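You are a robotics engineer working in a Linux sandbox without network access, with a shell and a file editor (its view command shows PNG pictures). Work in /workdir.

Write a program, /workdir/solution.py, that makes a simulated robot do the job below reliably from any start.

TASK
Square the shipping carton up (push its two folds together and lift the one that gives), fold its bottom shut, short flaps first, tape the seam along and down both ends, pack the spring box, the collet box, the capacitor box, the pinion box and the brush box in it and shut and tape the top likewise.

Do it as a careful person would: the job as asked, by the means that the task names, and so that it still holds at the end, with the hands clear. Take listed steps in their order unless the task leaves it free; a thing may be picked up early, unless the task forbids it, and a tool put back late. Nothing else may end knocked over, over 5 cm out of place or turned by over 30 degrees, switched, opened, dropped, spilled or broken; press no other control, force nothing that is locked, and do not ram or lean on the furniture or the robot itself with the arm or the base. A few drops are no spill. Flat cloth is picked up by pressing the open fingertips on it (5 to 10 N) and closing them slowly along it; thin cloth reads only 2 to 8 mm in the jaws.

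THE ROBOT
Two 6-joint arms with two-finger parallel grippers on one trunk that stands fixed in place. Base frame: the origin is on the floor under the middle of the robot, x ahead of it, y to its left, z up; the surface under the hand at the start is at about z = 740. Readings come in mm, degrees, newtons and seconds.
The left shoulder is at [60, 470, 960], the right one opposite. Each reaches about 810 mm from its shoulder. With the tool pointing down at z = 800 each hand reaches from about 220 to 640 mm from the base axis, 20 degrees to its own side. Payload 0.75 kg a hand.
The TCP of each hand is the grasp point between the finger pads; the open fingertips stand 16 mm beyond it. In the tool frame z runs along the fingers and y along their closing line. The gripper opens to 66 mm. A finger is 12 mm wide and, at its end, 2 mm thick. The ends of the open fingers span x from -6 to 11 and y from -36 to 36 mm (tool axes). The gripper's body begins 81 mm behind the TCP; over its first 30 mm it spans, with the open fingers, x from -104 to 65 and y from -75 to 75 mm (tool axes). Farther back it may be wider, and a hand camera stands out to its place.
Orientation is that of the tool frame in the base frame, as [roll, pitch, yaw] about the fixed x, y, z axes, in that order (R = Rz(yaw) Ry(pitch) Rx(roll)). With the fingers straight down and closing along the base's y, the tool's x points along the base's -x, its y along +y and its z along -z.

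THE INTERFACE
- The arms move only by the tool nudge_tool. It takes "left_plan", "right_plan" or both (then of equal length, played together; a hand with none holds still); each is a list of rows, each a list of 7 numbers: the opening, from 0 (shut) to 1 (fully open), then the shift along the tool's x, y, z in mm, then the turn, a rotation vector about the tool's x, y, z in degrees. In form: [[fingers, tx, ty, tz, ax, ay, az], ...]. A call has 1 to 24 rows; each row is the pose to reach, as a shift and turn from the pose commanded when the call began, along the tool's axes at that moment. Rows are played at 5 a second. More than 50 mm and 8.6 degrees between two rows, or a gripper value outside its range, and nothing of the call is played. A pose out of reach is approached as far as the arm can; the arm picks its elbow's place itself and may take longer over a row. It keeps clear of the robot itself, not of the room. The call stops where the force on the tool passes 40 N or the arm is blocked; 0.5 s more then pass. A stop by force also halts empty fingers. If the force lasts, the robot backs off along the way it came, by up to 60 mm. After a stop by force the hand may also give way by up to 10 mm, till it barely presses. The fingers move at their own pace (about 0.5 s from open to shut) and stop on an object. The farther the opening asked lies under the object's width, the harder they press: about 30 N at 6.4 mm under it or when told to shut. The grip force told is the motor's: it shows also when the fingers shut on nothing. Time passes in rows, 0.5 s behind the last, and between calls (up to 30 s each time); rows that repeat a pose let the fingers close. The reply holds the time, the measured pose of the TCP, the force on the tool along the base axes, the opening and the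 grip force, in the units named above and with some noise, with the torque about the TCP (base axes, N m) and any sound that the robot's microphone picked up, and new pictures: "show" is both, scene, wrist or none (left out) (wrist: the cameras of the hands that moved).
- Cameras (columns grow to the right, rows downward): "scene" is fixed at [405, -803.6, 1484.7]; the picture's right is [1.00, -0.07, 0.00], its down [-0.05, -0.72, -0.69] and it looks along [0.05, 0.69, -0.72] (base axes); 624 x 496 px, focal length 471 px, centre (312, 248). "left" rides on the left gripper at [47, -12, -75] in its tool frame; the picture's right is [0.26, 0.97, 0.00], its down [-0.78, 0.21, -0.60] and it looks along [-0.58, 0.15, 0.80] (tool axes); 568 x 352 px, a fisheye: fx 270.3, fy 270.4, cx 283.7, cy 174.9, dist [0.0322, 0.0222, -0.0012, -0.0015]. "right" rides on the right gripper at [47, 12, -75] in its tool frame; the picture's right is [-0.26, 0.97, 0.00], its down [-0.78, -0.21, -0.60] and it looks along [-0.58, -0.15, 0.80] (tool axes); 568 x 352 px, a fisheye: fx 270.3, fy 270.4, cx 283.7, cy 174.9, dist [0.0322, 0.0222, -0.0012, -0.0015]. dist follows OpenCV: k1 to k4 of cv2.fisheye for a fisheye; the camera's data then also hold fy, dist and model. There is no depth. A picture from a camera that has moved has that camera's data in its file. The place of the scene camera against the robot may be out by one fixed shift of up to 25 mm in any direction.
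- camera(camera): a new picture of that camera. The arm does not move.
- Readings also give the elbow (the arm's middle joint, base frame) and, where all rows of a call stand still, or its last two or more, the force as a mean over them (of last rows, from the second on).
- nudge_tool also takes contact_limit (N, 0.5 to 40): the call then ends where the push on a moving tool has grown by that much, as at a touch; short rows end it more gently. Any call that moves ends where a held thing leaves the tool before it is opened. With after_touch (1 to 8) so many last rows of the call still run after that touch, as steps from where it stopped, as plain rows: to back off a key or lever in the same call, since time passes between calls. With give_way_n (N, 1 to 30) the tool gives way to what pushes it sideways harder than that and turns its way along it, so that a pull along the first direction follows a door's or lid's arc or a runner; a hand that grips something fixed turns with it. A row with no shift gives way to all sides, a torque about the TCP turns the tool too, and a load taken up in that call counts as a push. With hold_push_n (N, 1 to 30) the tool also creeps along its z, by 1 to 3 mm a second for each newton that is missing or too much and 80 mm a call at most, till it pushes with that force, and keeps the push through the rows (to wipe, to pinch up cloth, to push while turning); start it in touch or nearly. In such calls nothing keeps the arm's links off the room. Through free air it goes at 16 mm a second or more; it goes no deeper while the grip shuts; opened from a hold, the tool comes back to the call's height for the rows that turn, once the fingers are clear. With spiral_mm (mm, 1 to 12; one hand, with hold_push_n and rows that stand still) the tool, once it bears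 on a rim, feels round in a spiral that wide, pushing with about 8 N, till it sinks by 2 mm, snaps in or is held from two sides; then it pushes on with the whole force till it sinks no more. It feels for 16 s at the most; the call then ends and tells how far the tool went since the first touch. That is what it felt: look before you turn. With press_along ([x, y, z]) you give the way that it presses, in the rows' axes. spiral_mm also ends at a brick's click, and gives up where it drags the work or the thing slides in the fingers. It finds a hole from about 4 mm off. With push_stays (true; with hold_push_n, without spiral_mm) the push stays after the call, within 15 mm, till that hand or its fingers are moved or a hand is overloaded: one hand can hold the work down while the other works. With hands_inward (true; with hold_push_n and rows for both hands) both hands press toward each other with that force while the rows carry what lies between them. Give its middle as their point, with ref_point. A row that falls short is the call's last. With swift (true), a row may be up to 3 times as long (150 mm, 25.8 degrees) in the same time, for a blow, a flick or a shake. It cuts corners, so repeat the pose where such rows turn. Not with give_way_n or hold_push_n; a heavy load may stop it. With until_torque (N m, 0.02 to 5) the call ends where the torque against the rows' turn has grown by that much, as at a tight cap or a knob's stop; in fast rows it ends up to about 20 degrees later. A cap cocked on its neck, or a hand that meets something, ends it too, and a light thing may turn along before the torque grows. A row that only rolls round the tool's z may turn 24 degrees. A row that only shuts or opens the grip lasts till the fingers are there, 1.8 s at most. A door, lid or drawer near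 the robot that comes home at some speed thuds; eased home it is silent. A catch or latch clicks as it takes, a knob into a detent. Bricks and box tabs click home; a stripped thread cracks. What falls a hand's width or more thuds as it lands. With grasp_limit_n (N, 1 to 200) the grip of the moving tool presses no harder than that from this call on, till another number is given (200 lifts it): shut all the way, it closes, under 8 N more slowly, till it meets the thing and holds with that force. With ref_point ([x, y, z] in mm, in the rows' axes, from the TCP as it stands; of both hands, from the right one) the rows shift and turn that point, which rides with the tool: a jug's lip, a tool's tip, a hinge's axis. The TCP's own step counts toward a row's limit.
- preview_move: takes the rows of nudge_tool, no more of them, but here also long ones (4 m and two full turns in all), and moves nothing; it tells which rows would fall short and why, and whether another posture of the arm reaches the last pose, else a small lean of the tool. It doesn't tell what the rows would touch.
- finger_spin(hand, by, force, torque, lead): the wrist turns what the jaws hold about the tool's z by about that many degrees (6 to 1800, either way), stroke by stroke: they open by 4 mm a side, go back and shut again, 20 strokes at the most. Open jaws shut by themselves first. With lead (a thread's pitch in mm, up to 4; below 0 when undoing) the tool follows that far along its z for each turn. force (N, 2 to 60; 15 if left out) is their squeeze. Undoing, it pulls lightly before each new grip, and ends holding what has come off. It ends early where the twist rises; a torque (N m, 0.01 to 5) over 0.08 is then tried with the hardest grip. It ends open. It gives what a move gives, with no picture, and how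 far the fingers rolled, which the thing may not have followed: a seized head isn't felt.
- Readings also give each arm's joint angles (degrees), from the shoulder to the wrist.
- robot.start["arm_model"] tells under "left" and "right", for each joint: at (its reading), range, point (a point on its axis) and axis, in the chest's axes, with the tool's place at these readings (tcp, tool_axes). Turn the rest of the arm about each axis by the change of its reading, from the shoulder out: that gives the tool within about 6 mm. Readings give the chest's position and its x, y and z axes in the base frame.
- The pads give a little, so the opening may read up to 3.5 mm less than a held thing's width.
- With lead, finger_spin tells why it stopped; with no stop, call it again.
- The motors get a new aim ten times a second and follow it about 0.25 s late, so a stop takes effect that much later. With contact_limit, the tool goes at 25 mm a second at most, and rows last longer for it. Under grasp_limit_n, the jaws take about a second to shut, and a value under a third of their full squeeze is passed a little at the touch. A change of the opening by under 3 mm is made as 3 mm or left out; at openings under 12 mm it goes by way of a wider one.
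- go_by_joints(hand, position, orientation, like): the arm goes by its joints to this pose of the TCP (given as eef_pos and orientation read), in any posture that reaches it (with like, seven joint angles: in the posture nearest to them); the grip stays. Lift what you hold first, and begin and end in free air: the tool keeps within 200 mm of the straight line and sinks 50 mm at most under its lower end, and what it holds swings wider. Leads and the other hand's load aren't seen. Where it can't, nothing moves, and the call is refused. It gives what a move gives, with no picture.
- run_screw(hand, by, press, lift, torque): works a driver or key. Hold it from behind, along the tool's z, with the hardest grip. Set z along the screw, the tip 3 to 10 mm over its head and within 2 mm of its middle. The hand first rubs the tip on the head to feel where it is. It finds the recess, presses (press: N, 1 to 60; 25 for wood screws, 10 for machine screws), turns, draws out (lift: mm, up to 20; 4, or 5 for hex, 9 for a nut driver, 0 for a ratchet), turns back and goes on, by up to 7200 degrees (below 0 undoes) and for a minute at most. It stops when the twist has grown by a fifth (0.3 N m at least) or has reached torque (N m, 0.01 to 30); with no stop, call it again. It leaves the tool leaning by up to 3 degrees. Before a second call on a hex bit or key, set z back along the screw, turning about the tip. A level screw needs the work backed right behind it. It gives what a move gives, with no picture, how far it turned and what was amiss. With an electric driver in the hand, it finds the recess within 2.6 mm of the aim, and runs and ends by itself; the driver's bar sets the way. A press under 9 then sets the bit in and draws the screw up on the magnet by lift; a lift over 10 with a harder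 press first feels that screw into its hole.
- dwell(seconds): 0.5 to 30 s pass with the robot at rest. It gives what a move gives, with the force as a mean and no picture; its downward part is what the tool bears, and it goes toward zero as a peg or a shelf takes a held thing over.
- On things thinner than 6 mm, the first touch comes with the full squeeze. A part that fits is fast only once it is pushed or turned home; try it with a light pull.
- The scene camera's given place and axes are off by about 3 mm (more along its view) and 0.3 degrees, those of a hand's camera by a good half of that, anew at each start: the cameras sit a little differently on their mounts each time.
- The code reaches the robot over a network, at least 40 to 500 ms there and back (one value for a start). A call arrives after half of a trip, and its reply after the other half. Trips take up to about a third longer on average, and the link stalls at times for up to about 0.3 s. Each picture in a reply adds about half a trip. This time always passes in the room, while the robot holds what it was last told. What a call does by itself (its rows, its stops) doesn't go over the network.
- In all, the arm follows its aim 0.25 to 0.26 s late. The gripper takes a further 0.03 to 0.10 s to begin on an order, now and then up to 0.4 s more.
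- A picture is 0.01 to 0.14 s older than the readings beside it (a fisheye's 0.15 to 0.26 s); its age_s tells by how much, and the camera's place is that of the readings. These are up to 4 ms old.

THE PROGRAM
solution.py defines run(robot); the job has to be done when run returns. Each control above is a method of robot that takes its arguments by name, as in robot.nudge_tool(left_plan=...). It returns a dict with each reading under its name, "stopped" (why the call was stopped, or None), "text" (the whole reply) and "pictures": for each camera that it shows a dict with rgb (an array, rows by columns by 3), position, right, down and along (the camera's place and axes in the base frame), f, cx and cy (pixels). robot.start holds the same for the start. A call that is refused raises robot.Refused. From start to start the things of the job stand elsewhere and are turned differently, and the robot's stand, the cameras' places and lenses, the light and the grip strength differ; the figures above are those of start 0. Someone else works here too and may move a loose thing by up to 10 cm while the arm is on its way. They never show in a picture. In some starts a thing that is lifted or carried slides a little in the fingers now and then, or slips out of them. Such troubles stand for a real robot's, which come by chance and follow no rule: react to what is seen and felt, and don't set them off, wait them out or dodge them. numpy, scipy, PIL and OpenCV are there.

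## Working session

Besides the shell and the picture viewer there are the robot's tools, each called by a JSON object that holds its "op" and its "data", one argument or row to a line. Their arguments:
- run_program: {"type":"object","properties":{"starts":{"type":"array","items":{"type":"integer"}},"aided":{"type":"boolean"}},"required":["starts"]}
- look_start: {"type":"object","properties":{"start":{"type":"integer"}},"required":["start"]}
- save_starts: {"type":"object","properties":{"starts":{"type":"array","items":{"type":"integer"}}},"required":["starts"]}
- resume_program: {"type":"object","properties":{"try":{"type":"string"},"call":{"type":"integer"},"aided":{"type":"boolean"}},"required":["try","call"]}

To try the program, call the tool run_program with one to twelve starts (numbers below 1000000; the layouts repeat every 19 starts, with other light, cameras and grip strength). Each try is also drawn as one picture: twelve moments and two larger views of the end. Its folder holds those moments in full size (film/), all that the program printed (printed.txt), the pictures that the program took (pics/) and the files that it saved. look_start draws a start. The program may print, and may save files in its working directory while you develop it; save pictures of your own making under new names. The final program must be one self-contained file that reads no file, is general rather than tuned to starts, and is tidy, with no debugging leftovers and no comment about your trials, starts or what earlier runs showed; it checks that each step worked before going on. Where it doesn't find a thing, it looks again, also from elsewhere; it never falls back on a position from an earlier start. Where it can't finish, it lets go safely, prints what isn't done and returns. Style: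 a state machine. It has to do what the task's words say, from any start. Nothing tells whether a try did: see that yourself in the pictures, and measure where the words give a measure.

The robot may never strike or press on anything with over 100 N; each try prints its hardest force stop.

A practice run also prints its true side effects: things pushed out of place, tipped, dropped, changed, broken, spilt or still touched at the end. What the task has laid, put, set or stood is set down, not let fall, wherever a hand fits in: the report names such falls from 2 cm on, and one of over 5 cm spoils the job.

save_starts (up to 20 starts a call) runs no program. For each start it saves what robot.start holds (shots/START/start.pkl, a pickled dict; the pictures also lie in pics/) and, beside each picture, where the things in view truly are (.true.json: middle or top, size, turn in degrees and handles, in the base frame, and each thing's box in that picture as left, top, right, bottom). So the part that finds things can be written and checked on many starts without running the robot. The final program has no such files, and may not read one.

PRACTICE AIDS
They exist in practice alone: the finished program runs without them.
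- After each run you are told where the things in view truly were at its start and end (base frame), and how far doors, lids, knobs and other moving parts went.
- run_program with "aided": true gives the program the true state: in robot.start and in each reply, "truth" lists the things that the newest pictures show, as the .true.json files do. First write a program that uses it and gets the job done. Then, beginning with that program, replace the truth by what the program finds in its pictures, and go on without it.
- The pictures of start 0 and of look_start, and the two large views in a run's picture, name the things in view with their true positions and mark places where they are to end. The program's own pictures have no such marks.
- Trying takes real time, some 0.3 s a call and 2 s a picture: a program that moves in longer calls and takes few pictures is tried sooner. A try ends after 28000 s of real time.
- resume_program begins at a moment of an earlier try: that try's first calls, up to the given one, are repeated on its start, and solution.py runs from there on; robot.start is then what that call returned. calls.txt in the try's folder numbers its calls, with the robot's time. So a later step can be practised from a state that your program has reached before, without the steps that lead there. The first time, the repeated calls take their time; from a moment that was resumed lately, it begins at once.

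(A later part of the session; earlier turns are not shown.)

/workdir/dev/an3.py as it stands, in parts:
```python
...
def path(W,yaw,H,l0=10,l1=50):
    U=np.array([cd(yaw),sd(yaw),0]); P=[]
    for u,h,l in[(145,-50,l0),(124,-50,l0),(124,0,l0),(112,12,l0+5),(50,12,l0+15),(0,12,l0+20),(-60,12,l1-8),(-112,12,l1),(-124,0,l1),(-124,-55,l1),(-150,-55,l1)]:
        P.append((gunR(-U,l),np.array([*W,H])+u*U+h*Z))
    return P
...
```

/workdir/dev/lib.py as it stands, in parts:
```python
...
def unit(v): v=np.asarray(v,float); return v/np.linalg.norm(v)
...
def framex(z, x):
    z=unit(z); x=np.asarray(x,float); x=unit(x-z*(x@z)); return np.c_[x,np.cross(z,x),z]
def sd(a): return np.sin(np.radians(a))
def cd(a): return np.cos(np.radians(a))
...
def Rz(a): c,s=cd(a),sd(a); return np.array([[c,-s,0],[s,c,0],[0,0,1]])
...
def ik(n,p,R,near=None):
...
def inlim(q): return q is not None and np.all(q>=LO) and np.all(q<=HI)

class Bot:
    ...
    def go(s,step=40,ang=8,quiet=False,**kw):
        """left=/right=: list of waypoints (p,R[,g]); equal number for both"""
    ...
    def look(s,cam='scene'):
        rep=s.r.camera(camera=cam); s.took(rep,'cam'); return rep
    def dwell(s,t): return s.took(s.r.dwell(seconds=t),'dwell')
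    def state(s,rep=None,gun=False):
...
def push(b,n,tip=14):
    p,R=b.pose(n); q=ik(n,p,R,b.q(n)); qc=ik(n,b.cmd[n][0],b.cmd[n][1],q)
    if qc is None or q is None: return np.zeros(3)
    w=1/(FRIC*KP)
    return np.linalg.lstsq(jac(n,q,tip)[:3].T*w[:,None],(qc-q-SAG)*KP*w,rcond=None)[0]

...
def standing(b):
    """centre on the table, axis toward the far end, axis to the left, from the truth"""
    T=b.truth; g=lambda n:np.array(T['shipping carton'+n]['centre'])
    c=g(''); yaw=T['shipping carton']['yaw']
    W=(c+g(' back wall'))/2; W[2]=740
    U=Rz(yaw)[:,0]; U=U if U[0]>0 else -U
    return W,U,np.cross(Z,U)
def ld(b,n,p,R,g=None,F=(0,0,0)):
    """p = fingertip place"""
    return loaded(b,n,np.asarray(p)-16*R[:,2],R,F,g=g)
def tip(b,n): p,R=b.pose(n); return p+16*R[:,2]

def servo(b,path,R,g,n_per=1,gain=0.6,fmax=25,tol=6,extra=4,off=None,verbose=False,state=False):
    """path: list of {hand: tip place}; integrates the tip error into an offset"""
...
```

{"op": "run_program", "data": {
  "starts": [18],
  "aided": true
}}

```text
start 18: the program crashed; ended at 17 s after 11 calls; force stops 0; side effects: sp carton back is still touched; picture: runs/051_start18/film.png
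truly, at the start (base frame, mm): shipping carton middle [463.0, -45.0, 742.0], turned -90.0 degrees; spring box middle [440.0, 269.0, 753.0], turned -82.0 degrees; shipping carton inside top [421.0, -45.0, 818.0], turned -90.0 degrees; collet box middle [370.0, 283.0, 755.0], turned -106.0 degrees; capacitor box middle [462.0, 148.0, 756.0], turned -169.0 degrees; pinion box middle [515.0, 281.0, 758.0], turned -7.0 degrees; brush box middle [593.0, 277.0, 752.0], turned 98.0 degrees; shipping carton front bottom flap middle [377.0, -44.0, 742.0], turned to 0.0 degrees (shut 90.0, open 0.0); shipping carton back bottom flap middle [376.0, -194.0, 751.0], turned to 0.0 degrees (shut 90.0, open 0.0); shipping carton left bottom flap middle [381.0, -9.0, 748.0], turned to 0.0 degrees (shut 90.0, open 0.0); shipping carton right bottom flap middle [380.0, -229.0, 744.0], turned to -0.0 degrees (shut 90.0, open 0.0); shipping carton left wall middle [463.0, -10.0, 748.0], turned to 2.0 degrees (shut 90.0, open 0.0); shipping carton back wall middle [462.0, -195.0, 751.0], turned to 178.0 degrees (shut 90.0, open 0.0); shipping carton right wall middle [462.0, -230.0, 744.0], turned to 2.0 degrees (shut 90.0, open 0.0); shipping carton front top flap middle [550.0, -45.0, 742.0], turned to 0.0 degrees (shut 90.0, open 0.0); shipping carton left top flap middle [546.0, -10.0, 748.0], turned to 0.0 degrees (shut 90.0, open 0.0)
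truly, at the end (base frame, mm): shipping carton middle [462.0, -49.0, 744.0], turned -89.0 degrees; spring box middle [440.0, 269.0, 753.0], turned -82.0 degrees; shipping carton inside top [420.0, -51.0, 821.0], turned -89.0 degrees; collet box middle [370.0, 283.0, 755.0], turned -106.0 degrees; capacitor box middle [462.0, 148.0, 756.0], turned -169.0 degrees; pinion box middle [515.0, 281.0, 758.0], turned -7.0 degrees; brush box middle [593.0, 277.0, 752.0], turned 98.0 degrees; shipping carton back wall middle [464.0, -199.0, 750.0], turned to 178.0 degrees (shut 90.0, open 0.0); shipping carton right wall middle [465.0, -234.0, 742.0], turned to 2.0 degrees (shut 90.0, open 0.0); shipping carton back bottom flap middle [378.0, -200.0, 750.0], turned to 0.0 degrees (shut 90.0, open 0.0); shipping carton right bottom flap middle [382.0, -235.0, 743.0], turned to 0.0 degrees (shut 90.0, open 0.0); shipping carton back top flap middle [551.0, -197.0, 750.0], turned to 0.0 degrees (shut 90.0, open 0.0); shipping carton right top flap middle [547.0, -232.0, 743.0], turned to 0.0 degrees (shut 90.0, open 0.0); shipping carton front bottom flap middle [375.0, -50.0, 744.0], turned to 0.0 degrees (shut 90.0, open 0.0); shipping carton left wall middle [461.0, -14.0, 752.0], turned to 2.0 degrees (shut 90.0, open 0.0); shipping carton front top flap middle [548.0, -47.0, 744.0], turned to 0.0 degrees (shut 90.0, open 0.0)
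truly, parts that move: shipping carton front bottom flap turns from 90 (shut) to 0 (open) degrees: 0 at the start, 0 to 0 on the way, 0 at the end; shipping carton back bottom flap turns from 90 (shut) to 0 (open) degrees: 0 at the start, 0 to 0 on the way, 0 at the end; shipping carton left bottom flap turns from 90 (shut) to 0 (open) degrees: 0 at the start, 0 to 0 on the way, 0 at the end; shipping carton right bottom flap turns from 90 (shut) to 0 (open) degrees: -0 at the start, -0 to -0 on the way, 0 at the end; shipping carton left wall turns from 90 (shut) to 0 (open) degrees: 2 at the start, 2 to 2 on the way, 2 at the end; shipping carton back wall turns from 90 (shut) to 0 (open) degrees: 178 at the start, 178 to 178 on the way, 178 at the end; shipping carton right wall turns from 90 (shut) to 0 (open) degrees: 2 at the start, 2 to 2 on the way, 2 at the end; shipping carton front top flap turns from 90 (shut) to 0 (open) degrees: 0 at the start, 0 to 0 on the way, 0 at the end
#3 C463,-45,742 y-90 t0 w2 sB-/-0 lB0/0 sT-/-0 lT0/0
0 0 [ -4.9 -25.6  -2.9] [ 3.1 -2.3 -7.3] #5 C461,-67,742 y-90 t0 w2 sB-/-0 lB0/0 sT-/-0 lT0/0
0 0 [ 1.5  5.9 -2.9] [ 1.   2.5 -9.5] #7 C464,-51,742 y-90 t0 w2 sB-/-0 lB0/0 sT-/-0 lT0/0
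!! right hand out of reach, approached as far as the arm can: row 6 (row 6: the arm can't take that pose from this posture; short by 2.0 mm and 5.0 degrees)
#11 C462,-49,744 y-89 t1 w2 sB-/0 lB0/0 sT-/0 lT0/0
Traceback (most recent call last):
  File "solution.py", line 12, in run
    b.go(quiet=True,step=5,right=ld(b,n,P+[0,-35,0],R,g,-f*Z)); print(lean,g,tip(b,n)-t0,push(b,n),end=' '); b.state()
    ~~~~^^^^^^^^^^^^^^^^^^^^^^^^^^^^^^^^^^^^^^^^^^^^^^^^^^^^^^
  File "/workdir/dev/lib.py", line 111, in go
    if not inlim(q2): raise RuntimeError(f'out of reach {n} {p} {q2}')
                      ^^^^^^^^^^^^^^^^^^^^^^^^^^^^^^^^^^^^^^^^^^^^^^^^
RuntimeError: out of reach right [ 450.  -165.   756.5] [  39.3   36.7  120.1 -172.5   25.5  176.2]
```

```bash
cd /workdir; cat > solution.py <<'E'
import sys; sys.path.insert(0,'/workdir/dev')
from lib import *
def run(robot):
    b=Bot(robot,('046_start18',202))
    b.state()
    for t in (10,30,30): b.dwell(t); b.state(); print(push(b,'left'),push(b,'right'))
E
```

```text
(no output)
```

{"op": "resume_program", "data": {
  "try": "runs/046_start18",
  "call": 202,
  "aided": true
}}

```text
start 18: the program ran to its end; ended at 355 s after 7 calls; force stops 0; side effects: sp carton back bottom is still touched; sp carton front bottom is still touched; picture: runs/052_start18/film.png
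truly, at the start (base frame, mm): shipping carton middle [463.0, -45.0, 742.0], turned -90.0 degrees; spring box middle [440.0, 269.0, 753.0], turned -82.0 degrees; shipping carton inside top [421.0, -45.0, 818.0], turned -90.0 degrees; collet box middle [370.0, 283.0, 755.0], turned -106.0 degrees; capacitor box middle [462.0, 148.0, 756.0], turned -169.0 degrees; pinion box middle [515.0, 281.0, 758.0], turned -7.0 degrees; brush box middle [593.0, 277.0, 752.0], turned 98.0 degrees; shipping carton front bottom flap middle [377.0, -44.0, 742.0], turned to 0.0 degrees (shut 90.0, open 0.0); shipping carton back bottom flap middle [376.0, -194.0, 751.0], turned to 0.0 degrees (shut 90.0, open 0.0); shipping carton left bottom flap middle [381.0, -9.0, 748.0], turned to 0.0 degrees (shut 90.0, open 0.0); shipping carton right bottom flap middle [380.0, -229.0, 744.0], turned to -0.0 degrees (shut 90.0, open 0.0); shipping carton left wall middle [463.0, -10.0, 748.0], turned to 2.0 degrees (shut 90.0, open 0.0); shipping carton back wall middle [462.0, -195.0, 751.0], turned to 178.0 degrees (shut 90.0, open 0.0); shipping carton right wall middle [462.0, -230.0, 744.0], turned to 2.0 degrees (shut 90.0, open 0.0); shipping carton front top flap middle [550.0, -45.0, 742.0], turned to 0.0 degrees (shut 90.0, open 0.0); shipping carton left top flap middle [546.0, -10.0, 748.0], turned to 0.0 degrees (shut 90.0, open 0.0)
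truly, at the end (base frame, mm): shipping carton middle [419.0, -177.0, 869.0], turned -3.0 degrees; spring box middle [440.0, 269.0, 753.0], turned -82.0 degrees; collet box middle [370.0, 283.0, 755.0], turned -106.0 degrees; pinion box middle [515.0, 281.0, 758.0], turned -7.0 degrees; brush box middle [593.0, 277.0, 752.0], turned 98.0 degrees; shipping carton back bottom flap middle [429.0, -33.0, 949.0], turned to 16.6 degrees (shut 90.0, open 0.0); shipping carton front bottom flap middle [420.0, -155.0, 949.0], turned to 31.0 degrees (shut 90.0, open 0.0); shipping carton back wall middle [430.0, -24.0, 864.0], turned to 91.0 degrees (shut 90.0, open 0.0); shipping carton right bottom flap middle [498.0, -103.0, 915.0], turned to 83.2 degrees (shut 90.0, open 0.0); shipping carton left bottom flap middle [351.0, -96.0, 913.0], turned to 86.1 degrees (shut 90.0, open 0.0); shipping carton left wall middle [313.0, -95.0, 866.0], turned to 89.0 degrees (shut 90.0, open 0.0); shipping carton back top flap middle [430.0, -27.0, 778.0], turned to 0.1 degrees (shut 90.0, open 0.0); shipping carton front top flap middle [419.0, -180.0, 782.0], turned to 0.3 degrees (shut 90.0, open 0.0); shipping carton right top flap middle [536.0, -109.0, 784.0], turned to -0.0 degrees (shut 90.0, open 0.0); shipping carton left top flap middle [313.0, -97.0, 784.0], turned to 0.0 degrees (shut 90.0, open 0.0); red tape gun middle [617.0, -394.0, 769.0], turned -11.0 degrees
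truly, parts that move: shipping carton front bottom flap turns from 90 (shut) to 0 (open) degrees: 0 at the start, -1.1 to 31 on the way, 31 at the end; shipping carton back bottom flap turns from 90 (shut) to 0 (open) degrees: 0 at the start, -1.4 to 16.6 on the way, 16.6 at the end; shipping carton left bottom flap turns from 90 (shut) to 0 (open) degrees: 0 at the start, 0 to 86.1 on the way, 86.1 at the end; shipping carton right bottom flap turns from 90 (shut) to 0 (open) degrees: -0 at the start, -0 to 83.2 on the way, 83.2 at the end; shipping carton left wall turns from 90 (shut) to 0 (open) degrees: 2 at the start, 2 to 89.5 on the way, 89 at the end; shipping carton back wall turns from 90 (shut) to 0 (open) degrees: 178 at the start, 90.5 to 178 on the way, 91 at the end; shipping carton right wall turns from 90 (shut) to 0 (open) degrees: 2 at the start, 2 to 89.5 on the way, 89.5 at the end; shipping carton front top flap turns from 90 (shut) to 0 (open) degrees: 0 at the start, 0 to 0.4 on the way, 0.3 at the end
#203 C427,-170,864 y-3 t90 w90 sB83/81 lB20/15 sT0/-0 lT0/0
#205 C424,-172,865 y-4 t90 w89 sB84/82 lB23/16 sT0/-0 lT0/0
[ 0.3 -9.9  1.4] [ 2.4 13.3 -0.2]
#207 C421,-176,868 y-3 t92 w89 sB86/83 lB29/16 sT0/-0 lT0/0
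[ 0.5 -8.5  1.7] [ 2.  11.2  0.2]
#209 C419,-177,869 y-3 t92 w89 sB86/83 lB31/17 sT0/-0 lT0/0
[ 0.3 -7.3  1.6] [ 2.2 10.5  0.3]
```

```bash
cd /workdir; cat > solution.py <<'E'
import sys; sys.path.insert(0,'/workdir/dev')
from lib import *
def run(robot):
    b=Bot(robot)
    n='right'; A=unit([0,1,0])
    for lean,g,f in ((50,1,8),(50,0,8),(20,1,8),(0,1,8)):
        c=np.array(b.truth['shipping carton']['centre']); P=c+[0,-75,10]
        R=framex(-Z*cd(lean)+A*sd(lean),-A)
        b.go(quiet=True,right=ld(b,n,P+60*Z,R,g))
        b.go(quiet=True,step=10,right=ld(b,n,P,R,g,-f*Z)); b.look()
        for d in([-30,0,0],[0,0,0],[0,-30,0],[0,0,0]):
            t0=tip(b,n); c0=np.array(b.truth['shipping carton']['centre'])
            b.go(quiet=True,step=5,right=ld(b,n,P+d,R,g,-f*Z)); b.look(); print(lean,g,tip(b,n)-t0,b.truth['shipping carton']['centre']-c0,push(b,n))
        b.go(quiet=True,right=ld(b,n,P+60*Z,R,g))
E
```

```text
(no output)
```

{"op": "run_program", "data": {
  "starts": [18],
  "aided": true
}}

```text
start 18: the program ran to its end; ended at 64 s after 48 calls; force stops 0; side effects: none; picture: runs/053_start18/film.png
truly, at the start (base frame, mm): shipping carton middle [463.0, -45.0, 742.0], turned -90.0 degrees; spring box middle [440.0, 269.0, 753.0], turned -82.0 degrees; shipping carton inside top [421.0, -45.0, 818.0], turned -90.0 degrees; collet box middle [370.0, 283.0, 755.0], turned -106.0 degrees; capacitor box middle [462.0, 148.0, 756.0], turned -169.0 degrees; pinion box middle [515.0, 281.0, 758.0], turned -7.0 degrees; brush box middle [593.0, 277.0, 752.0], turned 98.0 degrees; shipping carton front bottom flap middle [377.0, -44.0, 742.0], turned to 0.0 degrees (shut 90.0, open 0.0); shipping carton back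 bottom flap middle [376.0, -194.0, 751.0], turned to 0.0 degrees (shut 90.0, open 0.0); shipping carton left bottom flap middle [381.0, -9.0, 748.0], turned to 0.0 degrees (shut 90.0, open 0.0); shipping carton right bottom flap middle [380.0, -229.0, 744.0], turned to -0.0 degrees (shut 90.0, open 0.0); shipping carton left wall middle [463.0, -10.0, 748.0], turned to 2.0 degrees (shut 90.0, open 0.0); shipping carton back wall middle [462.0, -195.0, 751.0], turned to 178.0 degrees (shut 90.0, open 0.0); shipping carton right wall middle [462.0, -230.0, 744.0], turned to 2.0 degrees (shut 90.0, open 0.0); shipping carton front top flap middle [550.0, -45.0, 742.0], turned to 0.0 degrees (shut 90.0, open 0.0); shipping carton left top flap middle [546.0, -10.0, 748.0], turned to 0.0 degrees (shut 90.0, open 0.0)
truly, at the end (base frame, mm): shipping carton middle [466.0, -57.0, 742.0], turned -90.0 degrees; spring box middle [440.0, 269.0, 753.0], turned -82.0 degrees; shipping carton inside top [424.0, -57.0, 818.0], turned -90.0 degrees; collet box middle [370.0, 283.0, 755.0], turned -106.0 degrees; capacitor box middle [462.0, 148.0, 756.0], turned -169.0 degrees; pinion box middle [515.0, 281.0, 758.0], turned -7.0 degrees; brush box middle [593.0, 277.0, 752.0], turned 98.0 degrees; shipping carton back wall middle [466.0, -207.0, 751.0], turned to 178.0 degrees (shut 90.0, open 0.0); shipping carton left wall middle [466.0, -22.0, 748.0], turned to 2.0 degrees (shut 90.0, open 0.0); shipping carton back top flap middle [552.0, -207.0, 751.0], turned to 0.0 degrees (shut 90.0, open 0.0); shipping carton front top flap middle [552.0, -57.0, 742.0], turned to 0.1 degrees (shut 90.0, open 0.0); shipping carton back bottom flap middle [379.0, -207.0, 751.0], turned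 to 0.0 degrees (shut 90.0, open 0.0); shipping carton right wall middle [466.0, -242.0, 744.0], turned to 2.0 degrees (shut 90.0, open 0.0); shipping carton front bottom flap middle [380.0, -57.0, 742.0], turned to 0.0 degrees (shut 90.0, open 0.0); shipping carton left top flap middle [548.0, -22.0, 748.0], turned to 0.0 degrees (shut 90.0, open 0.0); shipping carton left bottom flap middle [384.0, -22.0, 748.0], turned to 0.0 degrees (shut 90.0, open 0.0)
truly, parts that move: shipping carton front bottom flap turns from 90 (shut) to 0 (open) degrees: 0 at the start, 0 to 0 on the way, 0 at the end; shipping carton back bottom flap turns from 90 (shut) to 0 (open) degrees: 0 at the start, 0 to 0 on the way, 0 at the end; shipping carton left bottom flap turns from 90 (shut) to 0 (open) degrees: 0 at the start, 0 to 0 on the way, 0 at the end; shipping carton right bottom flap turns from 90 (shut) to 0 (open) degrees: -0 at the start, -0 to -0 on the way, -0 at the end; shipping carton left wall turns from 90 (shut) to 0 (open) degrees: 2 at the start, 2 to 2 on the way, 2 at the end; shipping carton back wall turns from 90 (shut) to 0 (open) degrees: 178 at the start, 178 to 178 on the way, 178 at the end; shipping carton right wall turns from 90 (shut) to 0 (open) degrees: 2 at the start, 2 to 2 on the way, 2 at the end; shipping carton front top flap turns from 90 (shut) to 0 (open) degrees: 0 at the start, 0 to 0.1 on the way, 0.1 at the end
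50 1 [-22.8  -0.4   0.1] [0. 0. 0.] [  1.4   1.8 -10.6]
50 1 [22.   2.1 -0.3] [1. 0. 0.] [-0.  -1.6 -8.5]
50 1 [  4.3 -27.6  -0.1] [0. 0. 0.] [-1.  -2.9 -9.1]
50 1 [-1.6 23.   0.2] [0. 0. 0.] [  1.5   2.  -10.9]
50 0 [-25.2   1.9  -0.1] [0. 0. 0.] [  0.6   1.1 -10.5]
50 0 [22.5  2.7 -0.1] [0. 0. 0.] [-1.3 -3.  -7.8]
50 0 [  5.1 -27.6  -0.2] [0. 0. 0.] [-1.6 -3.4 -8.1]
50 0 [-1.5 23.1  0.1] [0. 0. 0.] [  0.8   1.2 -10.3]
20 1 [-20.9  -2.2  -0.3] [-19.  -2.   0.] [-0.9  2.2 -9.4]
20 1 [12.   8.3  0.2] [9. 8. 0.] [  2.2  -1.  -11.6]
20 1 [  3.9 -22.4  -0.3] [  8. -20.   0.] [ 2.2 -3.1 -7.8]
20 1 [ 8.1  9.9 -0.1] [6. 8. 0.] [  0.4   3.2 -13. ]
0 1 [-23.5  -3.   -2.1] [-21.  -2.   0.] [-1.4  1.4 -7.3]
0 1 [14.4  6.9  0.2] [12.  7.  0.] [  2.5  -0.4 -10.1]
0 1 [  2.8 -21.   -0.2] [  5. -20.   0.] [ 2.6 -2.2 -7.4]
0 1 [ 6.8 10.6  0.2] [4. 9. 0.] [ 0.2  2.1 -9.9]
```

```bash
cd /workdir; cat > solution.py <<'E'
import sys; sys.path.insert(0,'/workdir/dev')
from lib import *
def run(robot):
    b=Bot(robot)
    n='right'; A=unit([0,1,0]); f=8; s=1
    for lean,roll,g in ((30,0,1),(38,0,1),(44,0,1),(62,0,1),(20,90,0),(35,90,0),(50,90,0),(20,180,1),(30,180,1),(40,180,1)):
        c=np.array(b.truth['shipping carton']['centre']); P=c+[0,-75,10]
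        R=framex(-Z*cd(lean)+A*sd(lean),-A)@Rz(roll*0.999)
        q=ik(n,P+80*Z,R); 
        if not inlim(q): R=framex(-Z*cd(lean)+A*sd(lean),-A)@Rz(-roll)
        if roll==90 and lean==20:  b.go(quiet=True,right=(b.cmd[n][0],b.cmd[n][1]@Rz(45)))
        b.go(quiet=True,right=ld(b,n,P+70*Z,R,g))
        b.go(quiet=True,step=10,right=ld(b,n,P,R,g,-f*Z)); b.look()
        t0=tip(b,n); c0=np.array(b.truth['shipping carton']['centre'])
        b.go(quiet=True,step=5,right=ld(b,n,P+[30*s,0,0],R,g,-f*Z)); b.look(); print(lean,roll,tip(b,n)-t0,b.truth['shipping carton']['centre']-c0,push(b,n),t0[2].round(1),b.q(n)[5]); s=-s
        b.go(quiet=True,right=ld(b,n,P+70*Z,R,g))
E
```

```text
(no output)
```

{"op": "run_program", "data": {
  "starts": [18],
  "aided": true
}}

```text
start 18: the program ran to its end; ended at 90 s after 61 calls; force stops 0; side effects: none; picture: runs/054_start18/film.png
truly, at the start (base frame, mm): shipping carton middle [463.0, -45.0, 742.0], turned -90.0 degrees; spring box middle [440.0, 269.0, 753.0], turned -82.0 degrees; shipping carton inside top [421.0, -45.0, 818.0], turned -90.0 degrees; collet box middle [370.0, 283.0, 755.0], turned -106.0 degrees; capacitor box middle [462.0, 148.0, 756.0], turned -169.0 degrees; pinion box middle [515.0, 281.0, 758.0], turned -7.0 degrees; brush box middle [593.0, 277.0, 752.0], turned 98.0 degrees; shipping carton front bottom flap middle [377.0, -44.0, 742.0], turned to 0.0 degrees (shut 90.0, open 0.0); shipping carton back bottom flap middle [376.0, -194.0, 751.0], turned to 0.0 degrees (shut 90.0, open 0.0); shipping carton left bottom flap middle [381.0, -9.0, 748.0], turned to 0.0 degrees (shut 90.0, open 0.0); shipping carton right bottom flap middle [380.0, -229.0,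 744.0], turned to -0.0 degrees (shut 90.0, open 0.0); shipping carton left wall middle [463.0, -10.0, 748.0], turned to 2.0 degrees (shut 90.0, open 0.0); shipping carton back wall middle [462.0, -195.0, 751.0], turned to 178.0 degrees (shut 90.0, open 0.0); shipping carton right wall middle [462.0, -230.0, 744.0], turned to 2.0 degrees (shut 90.0, open 0.0); shipping carton front top flap middle [550.0, -45.0, 742.0], turned to 0.0 degrees (shut 90.0, open 0.0); shipping carton left top flap middle [546.0, -10.0, 748.0], turned to 0.0 degrees (shut 90.0, open 0.0)
truly, at the end (base frame, mm): shipping carton middle [457.0, -54.0, 742.0], turned -90.0 degrees; spring box middle [440.0, 269.0, 753.0], turned -82.0 degrees; shipping carton inside top [415.0, -54.0, 818.0], turned -90.0 degrees; collet box middle [370.0, 283.0, 755.0], turned -106.0 degrees; capacitor box middle [462.0, 148.0, 756.0], turned -169.0 degrees; pinion box middle [515.0, 281.0, 758.0], turned -7.0 degrees; brush box middle [593.0, 277.0, 752.0], turned 98.0 degrees; shipping carton back wall middle [457.0, -204.0, 751.0], turned to 178.0 degrees (shut 90.0, open 0.0); shipping carton back top flap middle [544.0, -204.0, 751.0], turned to 0.4 degrees (shut 90.0, open 0.0); shipping carton front top flap middle [543.0, -54.0, 742.0], turned to 0.1 degrees (shut 90.0, open 0.0); shipping carton right wall middle [457.0, -239.0, 744.0], turned to 2.0 degrees (shut 90.0, open 0.0); shipping carton left wall middle [457.0, -19.0, 748.0], turned to 2.0 degrees (shut 90.0, open 0.0); shipping carton back bottom flap middle [371.0, -204.0, 751.0], turned to 0.0 degrees (shut 90.0, open 0.0); shipping carton right top flap middle [540.0, -239.0, 744.0], turned to 0.0 degrees (shut 90.0, open 0.0);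 shipping carton left top flap middle [539.0, -19.0, 748.0], turned to 0.0 degrees (shut 90.0, open 0.0); shipping carton front bottom flap middle [371.0, -54.0, 742.0], turned to 0.0 degrees (shut 90.0, open 0.0)
truly, parts that move: shipping carton front bottom flap turns from 90 (shut) to 0 (open) degrees: 0 at the start, 0 to 0.1 on the way, 0 at the end; shipping carton back bottom flap turns from 90 (shut) to 0 (open) degrees: 0 at the start, 0 to 0 on the way, 0 at the end; shipping carton left bottom flap turns from 90 (shut) to 0 (open) degrees: 0 at the start, 0 to 0 on the way, 0 at the end; shipping carton right bottom flap turns from 90 (shut) to 0 (open) degrees: -0 at the start, -0 to -0 on the way, 0 at the end; shipping carton left wall turns from 90 (shut) to 0 (open) degrees: 2 at the start, 2 to 2 on the way, 2 at the end; shipping carton back wall turns from 90 (shut) to 0 (open) degrees: 178 at the start, 178 to 178 on the way, 178 at the end; shipping carton right wall turns from 90 (shut) to 0 (open) degrees: 2 at the start, 2 to 2 on the way, 2 at the end; shipping carton front top flap turns from 90 (shut) to 0 (open) degrees: 0 at the start, 0 to 0.1 on the way, 0.1 at the end
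30 0 [24.   5.1 -0.3] [20.  4.  0.] [  3.9   0.1 -11.4] 755.7 -88.3
38 0 [-16.9  -4.6  -0.1] [-14.  -4.   0.] [ 0.1  2.8 -9.9] 755.6 -107.2
44 0 [29.1  2.4 -0.4] [0. 0. 0.] [-0.9 -2.5 -9.3] 755.8 -113.4
62 0 [-16.3  -4.8   0.4] [10. -7.  0.] [-2.9 -0.4 -6.8] 757.5 -146.0
20 90 [23.3  7.4 -0.5] [18.  7.  0.] [ 2.7 -0.4 -9.1] 751.8 17.2
35 90 [-19.1  -3.5  -1. ] [-17.  -3.   0.] [ 1.9  3.7 -8.2] 751.7 -9.9
50 90 [27.2  4.   0.4] [-1. -1.  0.] [ 0.2 -2.2 -6.1] 749.9 -30.0
20 180 [-23.5  -2.8  -1.9] [-19.  -1.   0.] [-1.4  1.3 -8.2] 754.5 106.5
30 180 [24.4  3.4 -0.4] [20.  2.  0.] [ 2.2 -1.1 -8.4] 752.7 89.4
40 180 [-18.5  -4.1  -0.3] [-16.  -4.   0.] [ 1.6  3.7 -8.4] 751.8 65.9
```

```bash
cd /workdir
cat > solution.py <<'E'
import sys; sys.path.insert(0,'/workdir/dev')
from lib import *
def run(robot):
    b=Bot(robot,('050_start18',132))
    W,U,L=standing(b)
    if U[1]<0: U=-U
    H=168.5; S={'left':1,'right':-1}
    RR=lambda a:{n:framex(-Z*cd(a)-s*U*sd(a),-Z) for n,s in S.items()}
    T=lambda n,d,h: W+S[n]*U*(110-d)+(H+h)*Z
    R=RR(72)
    b.go(quiet=True,right=(T('right',-60,170),None))
    b.go(quiet=True,**{n:ld(b,n,T(n,-50,120),R[n],1) for n in S})
    b.go(quiet=True,**{n:ld(b,n,T(n,-25,56),R[n],1) for n in S}); b.state()
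    arc=lambda a,r=54,o=4:{n:T(n,r*sd(a)-o*cd(a),r*cd(a)+o*sd(a)) for n in S}
    off=None
    for a,k,g in((0,72,1),(12,70,1),(24,64,1),(36,56,1),(48,48,1),(60,40,1),(75,34,1),(90,30,.7),(105,28,.4),(120,26,.4),(132,24,.4),(142,24,.4),(152,24,.4)):
        R=RR(k); off=servo(b,[arc(a)],R,g,off=off,verbose=True,state=True,fmax=18,extra=3,tol=4)
    b.dwell(15); b.state()
    b.go(quiet=True,step=8,**{n:ld(b,n,T(n,45,10),R[n]) for n in S})
    b.go(quiet=True,**{n:ld(b,n,T(n,-20,120),R[n]) for n in S}); b.state()
    print(standing(b))
E
python3 dev/dry.py
```

```text
dry ok
```

{"op": "resume_program", "data": {
  "try": "runs/050_start18",
  "call": 132,
  "aided": true
}}

```text
start 18: the program ran to its end; ended at 294 s after 58 calls; force stops 7, the hardest at 40 N; side effects: none; picture: runs/055_start18/film.png
truly, at the start (base frame, mm): shipping carton middle [463.0, -45.0, 742.0], turned -90.0 degrees; spring box middle [440.0, 269.0, 753.0], turned -82.0 degrees; shipping carton inside top [421.0, -45.0, 818.0], turned -90.0 degrees; collet box middle [370.0, 283.0, 755.0], turned -106.0 degrees; capacitor box middle [462.0, 148.0, 756.0], turned -169.0 degrees; pinion box middle [515.0, 281.0, 758.0], turned -7.0 degrees; brush box middle [593.0, 277.0, 752.0], turned 98.0 degrees; shipping carton front bottom flap middle [377.0, -44.0, 742.0], turned to 0.0 degrees (shut 90.0, open 0.0); shipping carton back bottom flap middle [376.0, -194.0, 751.0], turned to 0.0 degrees (shut 90.0, open 0.0); shipping carton left bottom flap middle [381.0, -9.0, 748.0], turned to 0.0 degrees (shut 90.0, open 0.0); shipping carton right bottom flap middle [380.0, -229.0, 744.0], turned to -0.0 degrees (shut 90.0, open 0.0); shipping carton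 left wall middle [463.0, -10.0, 748.0], turned to 2.0 degrees (shut 90.0, open 0.0); shipping carton back wall middle [462.0, -195.0, 751.0], turned to 178.0 degrees (shut 90.0, open 0.0); shipping carton right wall middle [462.0, -230.0, 744.0], turned to 2.0 degrees (shut 90.0, open 0.0); shipping carton front top flap middle [550.0, -45.0, 742.0], turned to 0.0 degrees (shut 90.0, open 0.0); shipping carton left top flap middle [546.0, -10.0, 748.0], turned to 0.0 degrees (shut 90.0, open 0.0)
truly, at the end (base frame, mm): shipping carton middle [432.0, -198.0, 864.0], turned -13.0 degrees; spring box middle [440.0, 269.0, 753.0], turned -82.0 degrees; collet box middle [370.0, 283.0, 755.0], turned -106.0 degrees; capacitor box middle [466.0, 166.0, 756.0], turned 173.0 degrees; shipping carton front bottom flap middle [432.0, -198.0, 950.0], turned to 0.9 degrees (shut 90.0, open 0.0); shipping carton left bottom flap middle [383.0, -123.0, 946.0], turned to 1.4 degrees (shut 90.0, open 0.0); shipping carton back bottom flap middle [550.0, -100.0, 950.0], turned to -0.7 degrees (shut 90.0, open 0.0); shipping carton right bottom flap middle [598.0, -176.0, 946.0], turned to 1.3 degrees (shut 90.0, open 0.0); shipping carton left wall middle [383.0, -122.0, 864.0], turned to 52.3 degrees (shut 90.0, open 0.0); shipping carton back wall middle [550.0, -100.0, 864.0], turned to 127.7 degrees (shut 90.0, open 0.0); shipping carton right wall middle [599.0, -176.0, 864.0], turned to 52.3 degrees (shut 90.0, open 0.0); shipping carton front top flap middle [432.0, -198.0, 778.0], turned to 0.9 degrees (shut 90.0, open 0.0); shipping carton left top flap middle [383.0, -122.0, 782.0], turned to 0.0 degrees (shut 90.0, open 0.0); shipping carton back top flap middle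 [550.0, -100.0, 778.0], turned to -0.0 degrees (shut 90.0, open 0.0); shipping carton right top flap middle [599.0, -177.0, 782.0], turned to -1.3 degrees (shut 90.0, open 0.0); red tape gun middle [617.0, -394.0, 769.0], turned -11.0 degrees
truly, parts that move: shipping carton front bottom flap turns from 90 (shut) to 0 (open) degrees: 0 at the start, -5 to 0.9 on the way, 0.9 at the end; shipping carton back bottom flap turns from 90 (shut) to 0 (open) degrees: 0 at the start, -4.9 to 1.1 on the way, -0.7 at the end; shipping carton left bottom flap turns from 90 (shut) to 0 (open) degrees: 0 at the start, 0 to 7.1 on the way, 1.4 at the end; shipping carton right bottom flap turns from 90 (shut) to 0 (open) degrees: -0 at the start, -0 to 6.3 on the way, 1.3 at the end; shipping carton left wall turns from 90 (shut) to 0 (open) degrees: 2 at the start, 2 to 81.7 on the way, 52.3 at the end; shipping carton back wall turns from 90 (shut) to 0 (open) degrees: 178 at the start, 98.3 to 178 on the way, 127.7 at the end; shipping carton right wall turns from 90 (shut) to 0 (open) degrees: 2 at the start, 2 to 81.7 on the way, 52.3 at the end; shipping carton front top flap turns from 90 (shut) to 0 (open) degrees: 0 at the start, -0.4 to 1.2 on the way, 0.9 at the end
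6 y-21 t91 w42 sB1/1 lB-1/-1 sT-/-1 lT-0/-0
#176 t=243.6 l at [436.6 -66.7 930.6] d=[0. 0. 0.] r=[0. 0. 0.] F=[ 5.7 -7.4  1.7] op=25.9 stopped in row 17 (left hand): the force on the tool passed its limit at 40 N (the readings are from after the
#176 t=243.6 r at [ 443.5 -212.7  891.8] d=[0. 0. 0.] r=[0. 0. 0.] F=[-2.7 -1.3 -1.4] op=26.7 stopped in row 17 (left hand): the force on the tool passed its limit at 40 N (the readings are from after the
#177 t=248.0 l at [436.2 -66.8 930.3] d=[0. 0. 0.] r=[0. 0. 0.] F=[ 4.5 -4.3  1.9] op=25.9 stopped in row 18 (left hand): the force on the tool passed its limit at 40 N (the readings are from after the
#177 t=248.0 r at [ 445.  -212.6  891.8] d=[0. 0. 0.] r=[0. 0. 0.] F=[1.1 0.  0. ] op=26.7 stopped in row 18 (left hand): the force on the tool passed its limit at 40 N (the readings are from after the
#178 t=252.5 l at [435.3 -69.  930. ] d=[0. 0. 0.] r=[0. 0. 0.] F=[ 1.4 -1.4  1.3] op=25.9 stopped in row 19 (left hand): the force on the tool passed its limit at 40 N (the readings are from after the
#178 t=252.5 r at [ 444.2 -214.2  887.6] d=[0. 0. 0.] r=[0. 0. 0.] F=[ 0.1  0.5 -0.5] op=26.7 stopped in row 19 (left hand): the force on the tool passed its limit at 40 N (the readings are from after the
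0 2 [  5 -16  50] F[ 2 -3 -4] [3 4 5] F[ 1  1 -5] #179 C384,-175,864 y-19 t90 w40 sB1/1 lB1/-1 sT-/-1 lT1/-
#180 t=257.2 l at [435.  -69.2 929.5] d=[0. 0. 0.] r=[0. 0. 0.] F=[ 1.7 -1.8  1. ] op=25.9 stopped in row 18 (left hand): the force on the tool passed its limit at 40 N (the readings are from after the
#180 t=257.2 r at [ 444.2 -217.5  884. ] d=[0. 0. 0.] r=[0. 0. 0.] F=[1.1 0.8 0.7] op=26.7 stopped in row 18 (left hand): the force on the tool passed its limit at 40 N (the readings are from after the
#182 t=266.8 l at [407.7 -19.8 762.7] d=[0. 0. 0.] r=[0. 0. 0.] F=[-0.8  3.7  4.5] op=26.7 stopped in row 16 (left hand): the force on the tool passed its limit at 40 N (the readings are from after the
#182 t=266.8 r at [ 440.8 -225.9  872. ] d=[0. 0. 0.] r=[0. 0. 0.] F=[ 2.1  0.8 -0.3] op=26.7 stopped in row 16 (left hand): the force on the tool passed its limit at 40 N (the readings are from after the
0 2 [ -25   30 -115] F[  2   0 -14] [ 0 -4 -6] F[-1 -1 -6] #184 C397,-191,864 y-20 t90 w52 sB1/1 lB1/- sT0/-1 lT1/-0
#186 C397,-191,864 y-20 t90 w52 sB1/1 lB1/- sT0/-1 lT1/-0
#190 C432,-198,864 y-13 t90 w52 sB1/1 lB1/-1 sT0/-1 lT1/-0
(array([ 491., -149.,  740.]), array([ 1. , -0.2,  0. ]), array([ 0.2,  1. , -0. ]))
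```

```bash
cd /workdir; ls dev; wc -l dev/*.py solution.py
```

```text
__pycache__
an1.py
an2.py
an3.py
an4.py
an5.py
crop.py
dry.py
heard.py
lib.py
mont.py
ortho.py
vis.py
   22 dev/an1.py
   15 dev/an2.py
   36 dev/an3.py
   10 dev/an4.py
   14 dev/an5.py
    8 dev/crop.py
   46 dev/dry.py
    6 dev/heard.py
  274 dev/lib.py
   14 dev/mont.py
   15 dev/ortho.py
   46 dev/vis.py
   21 solution.py
  527 total
```

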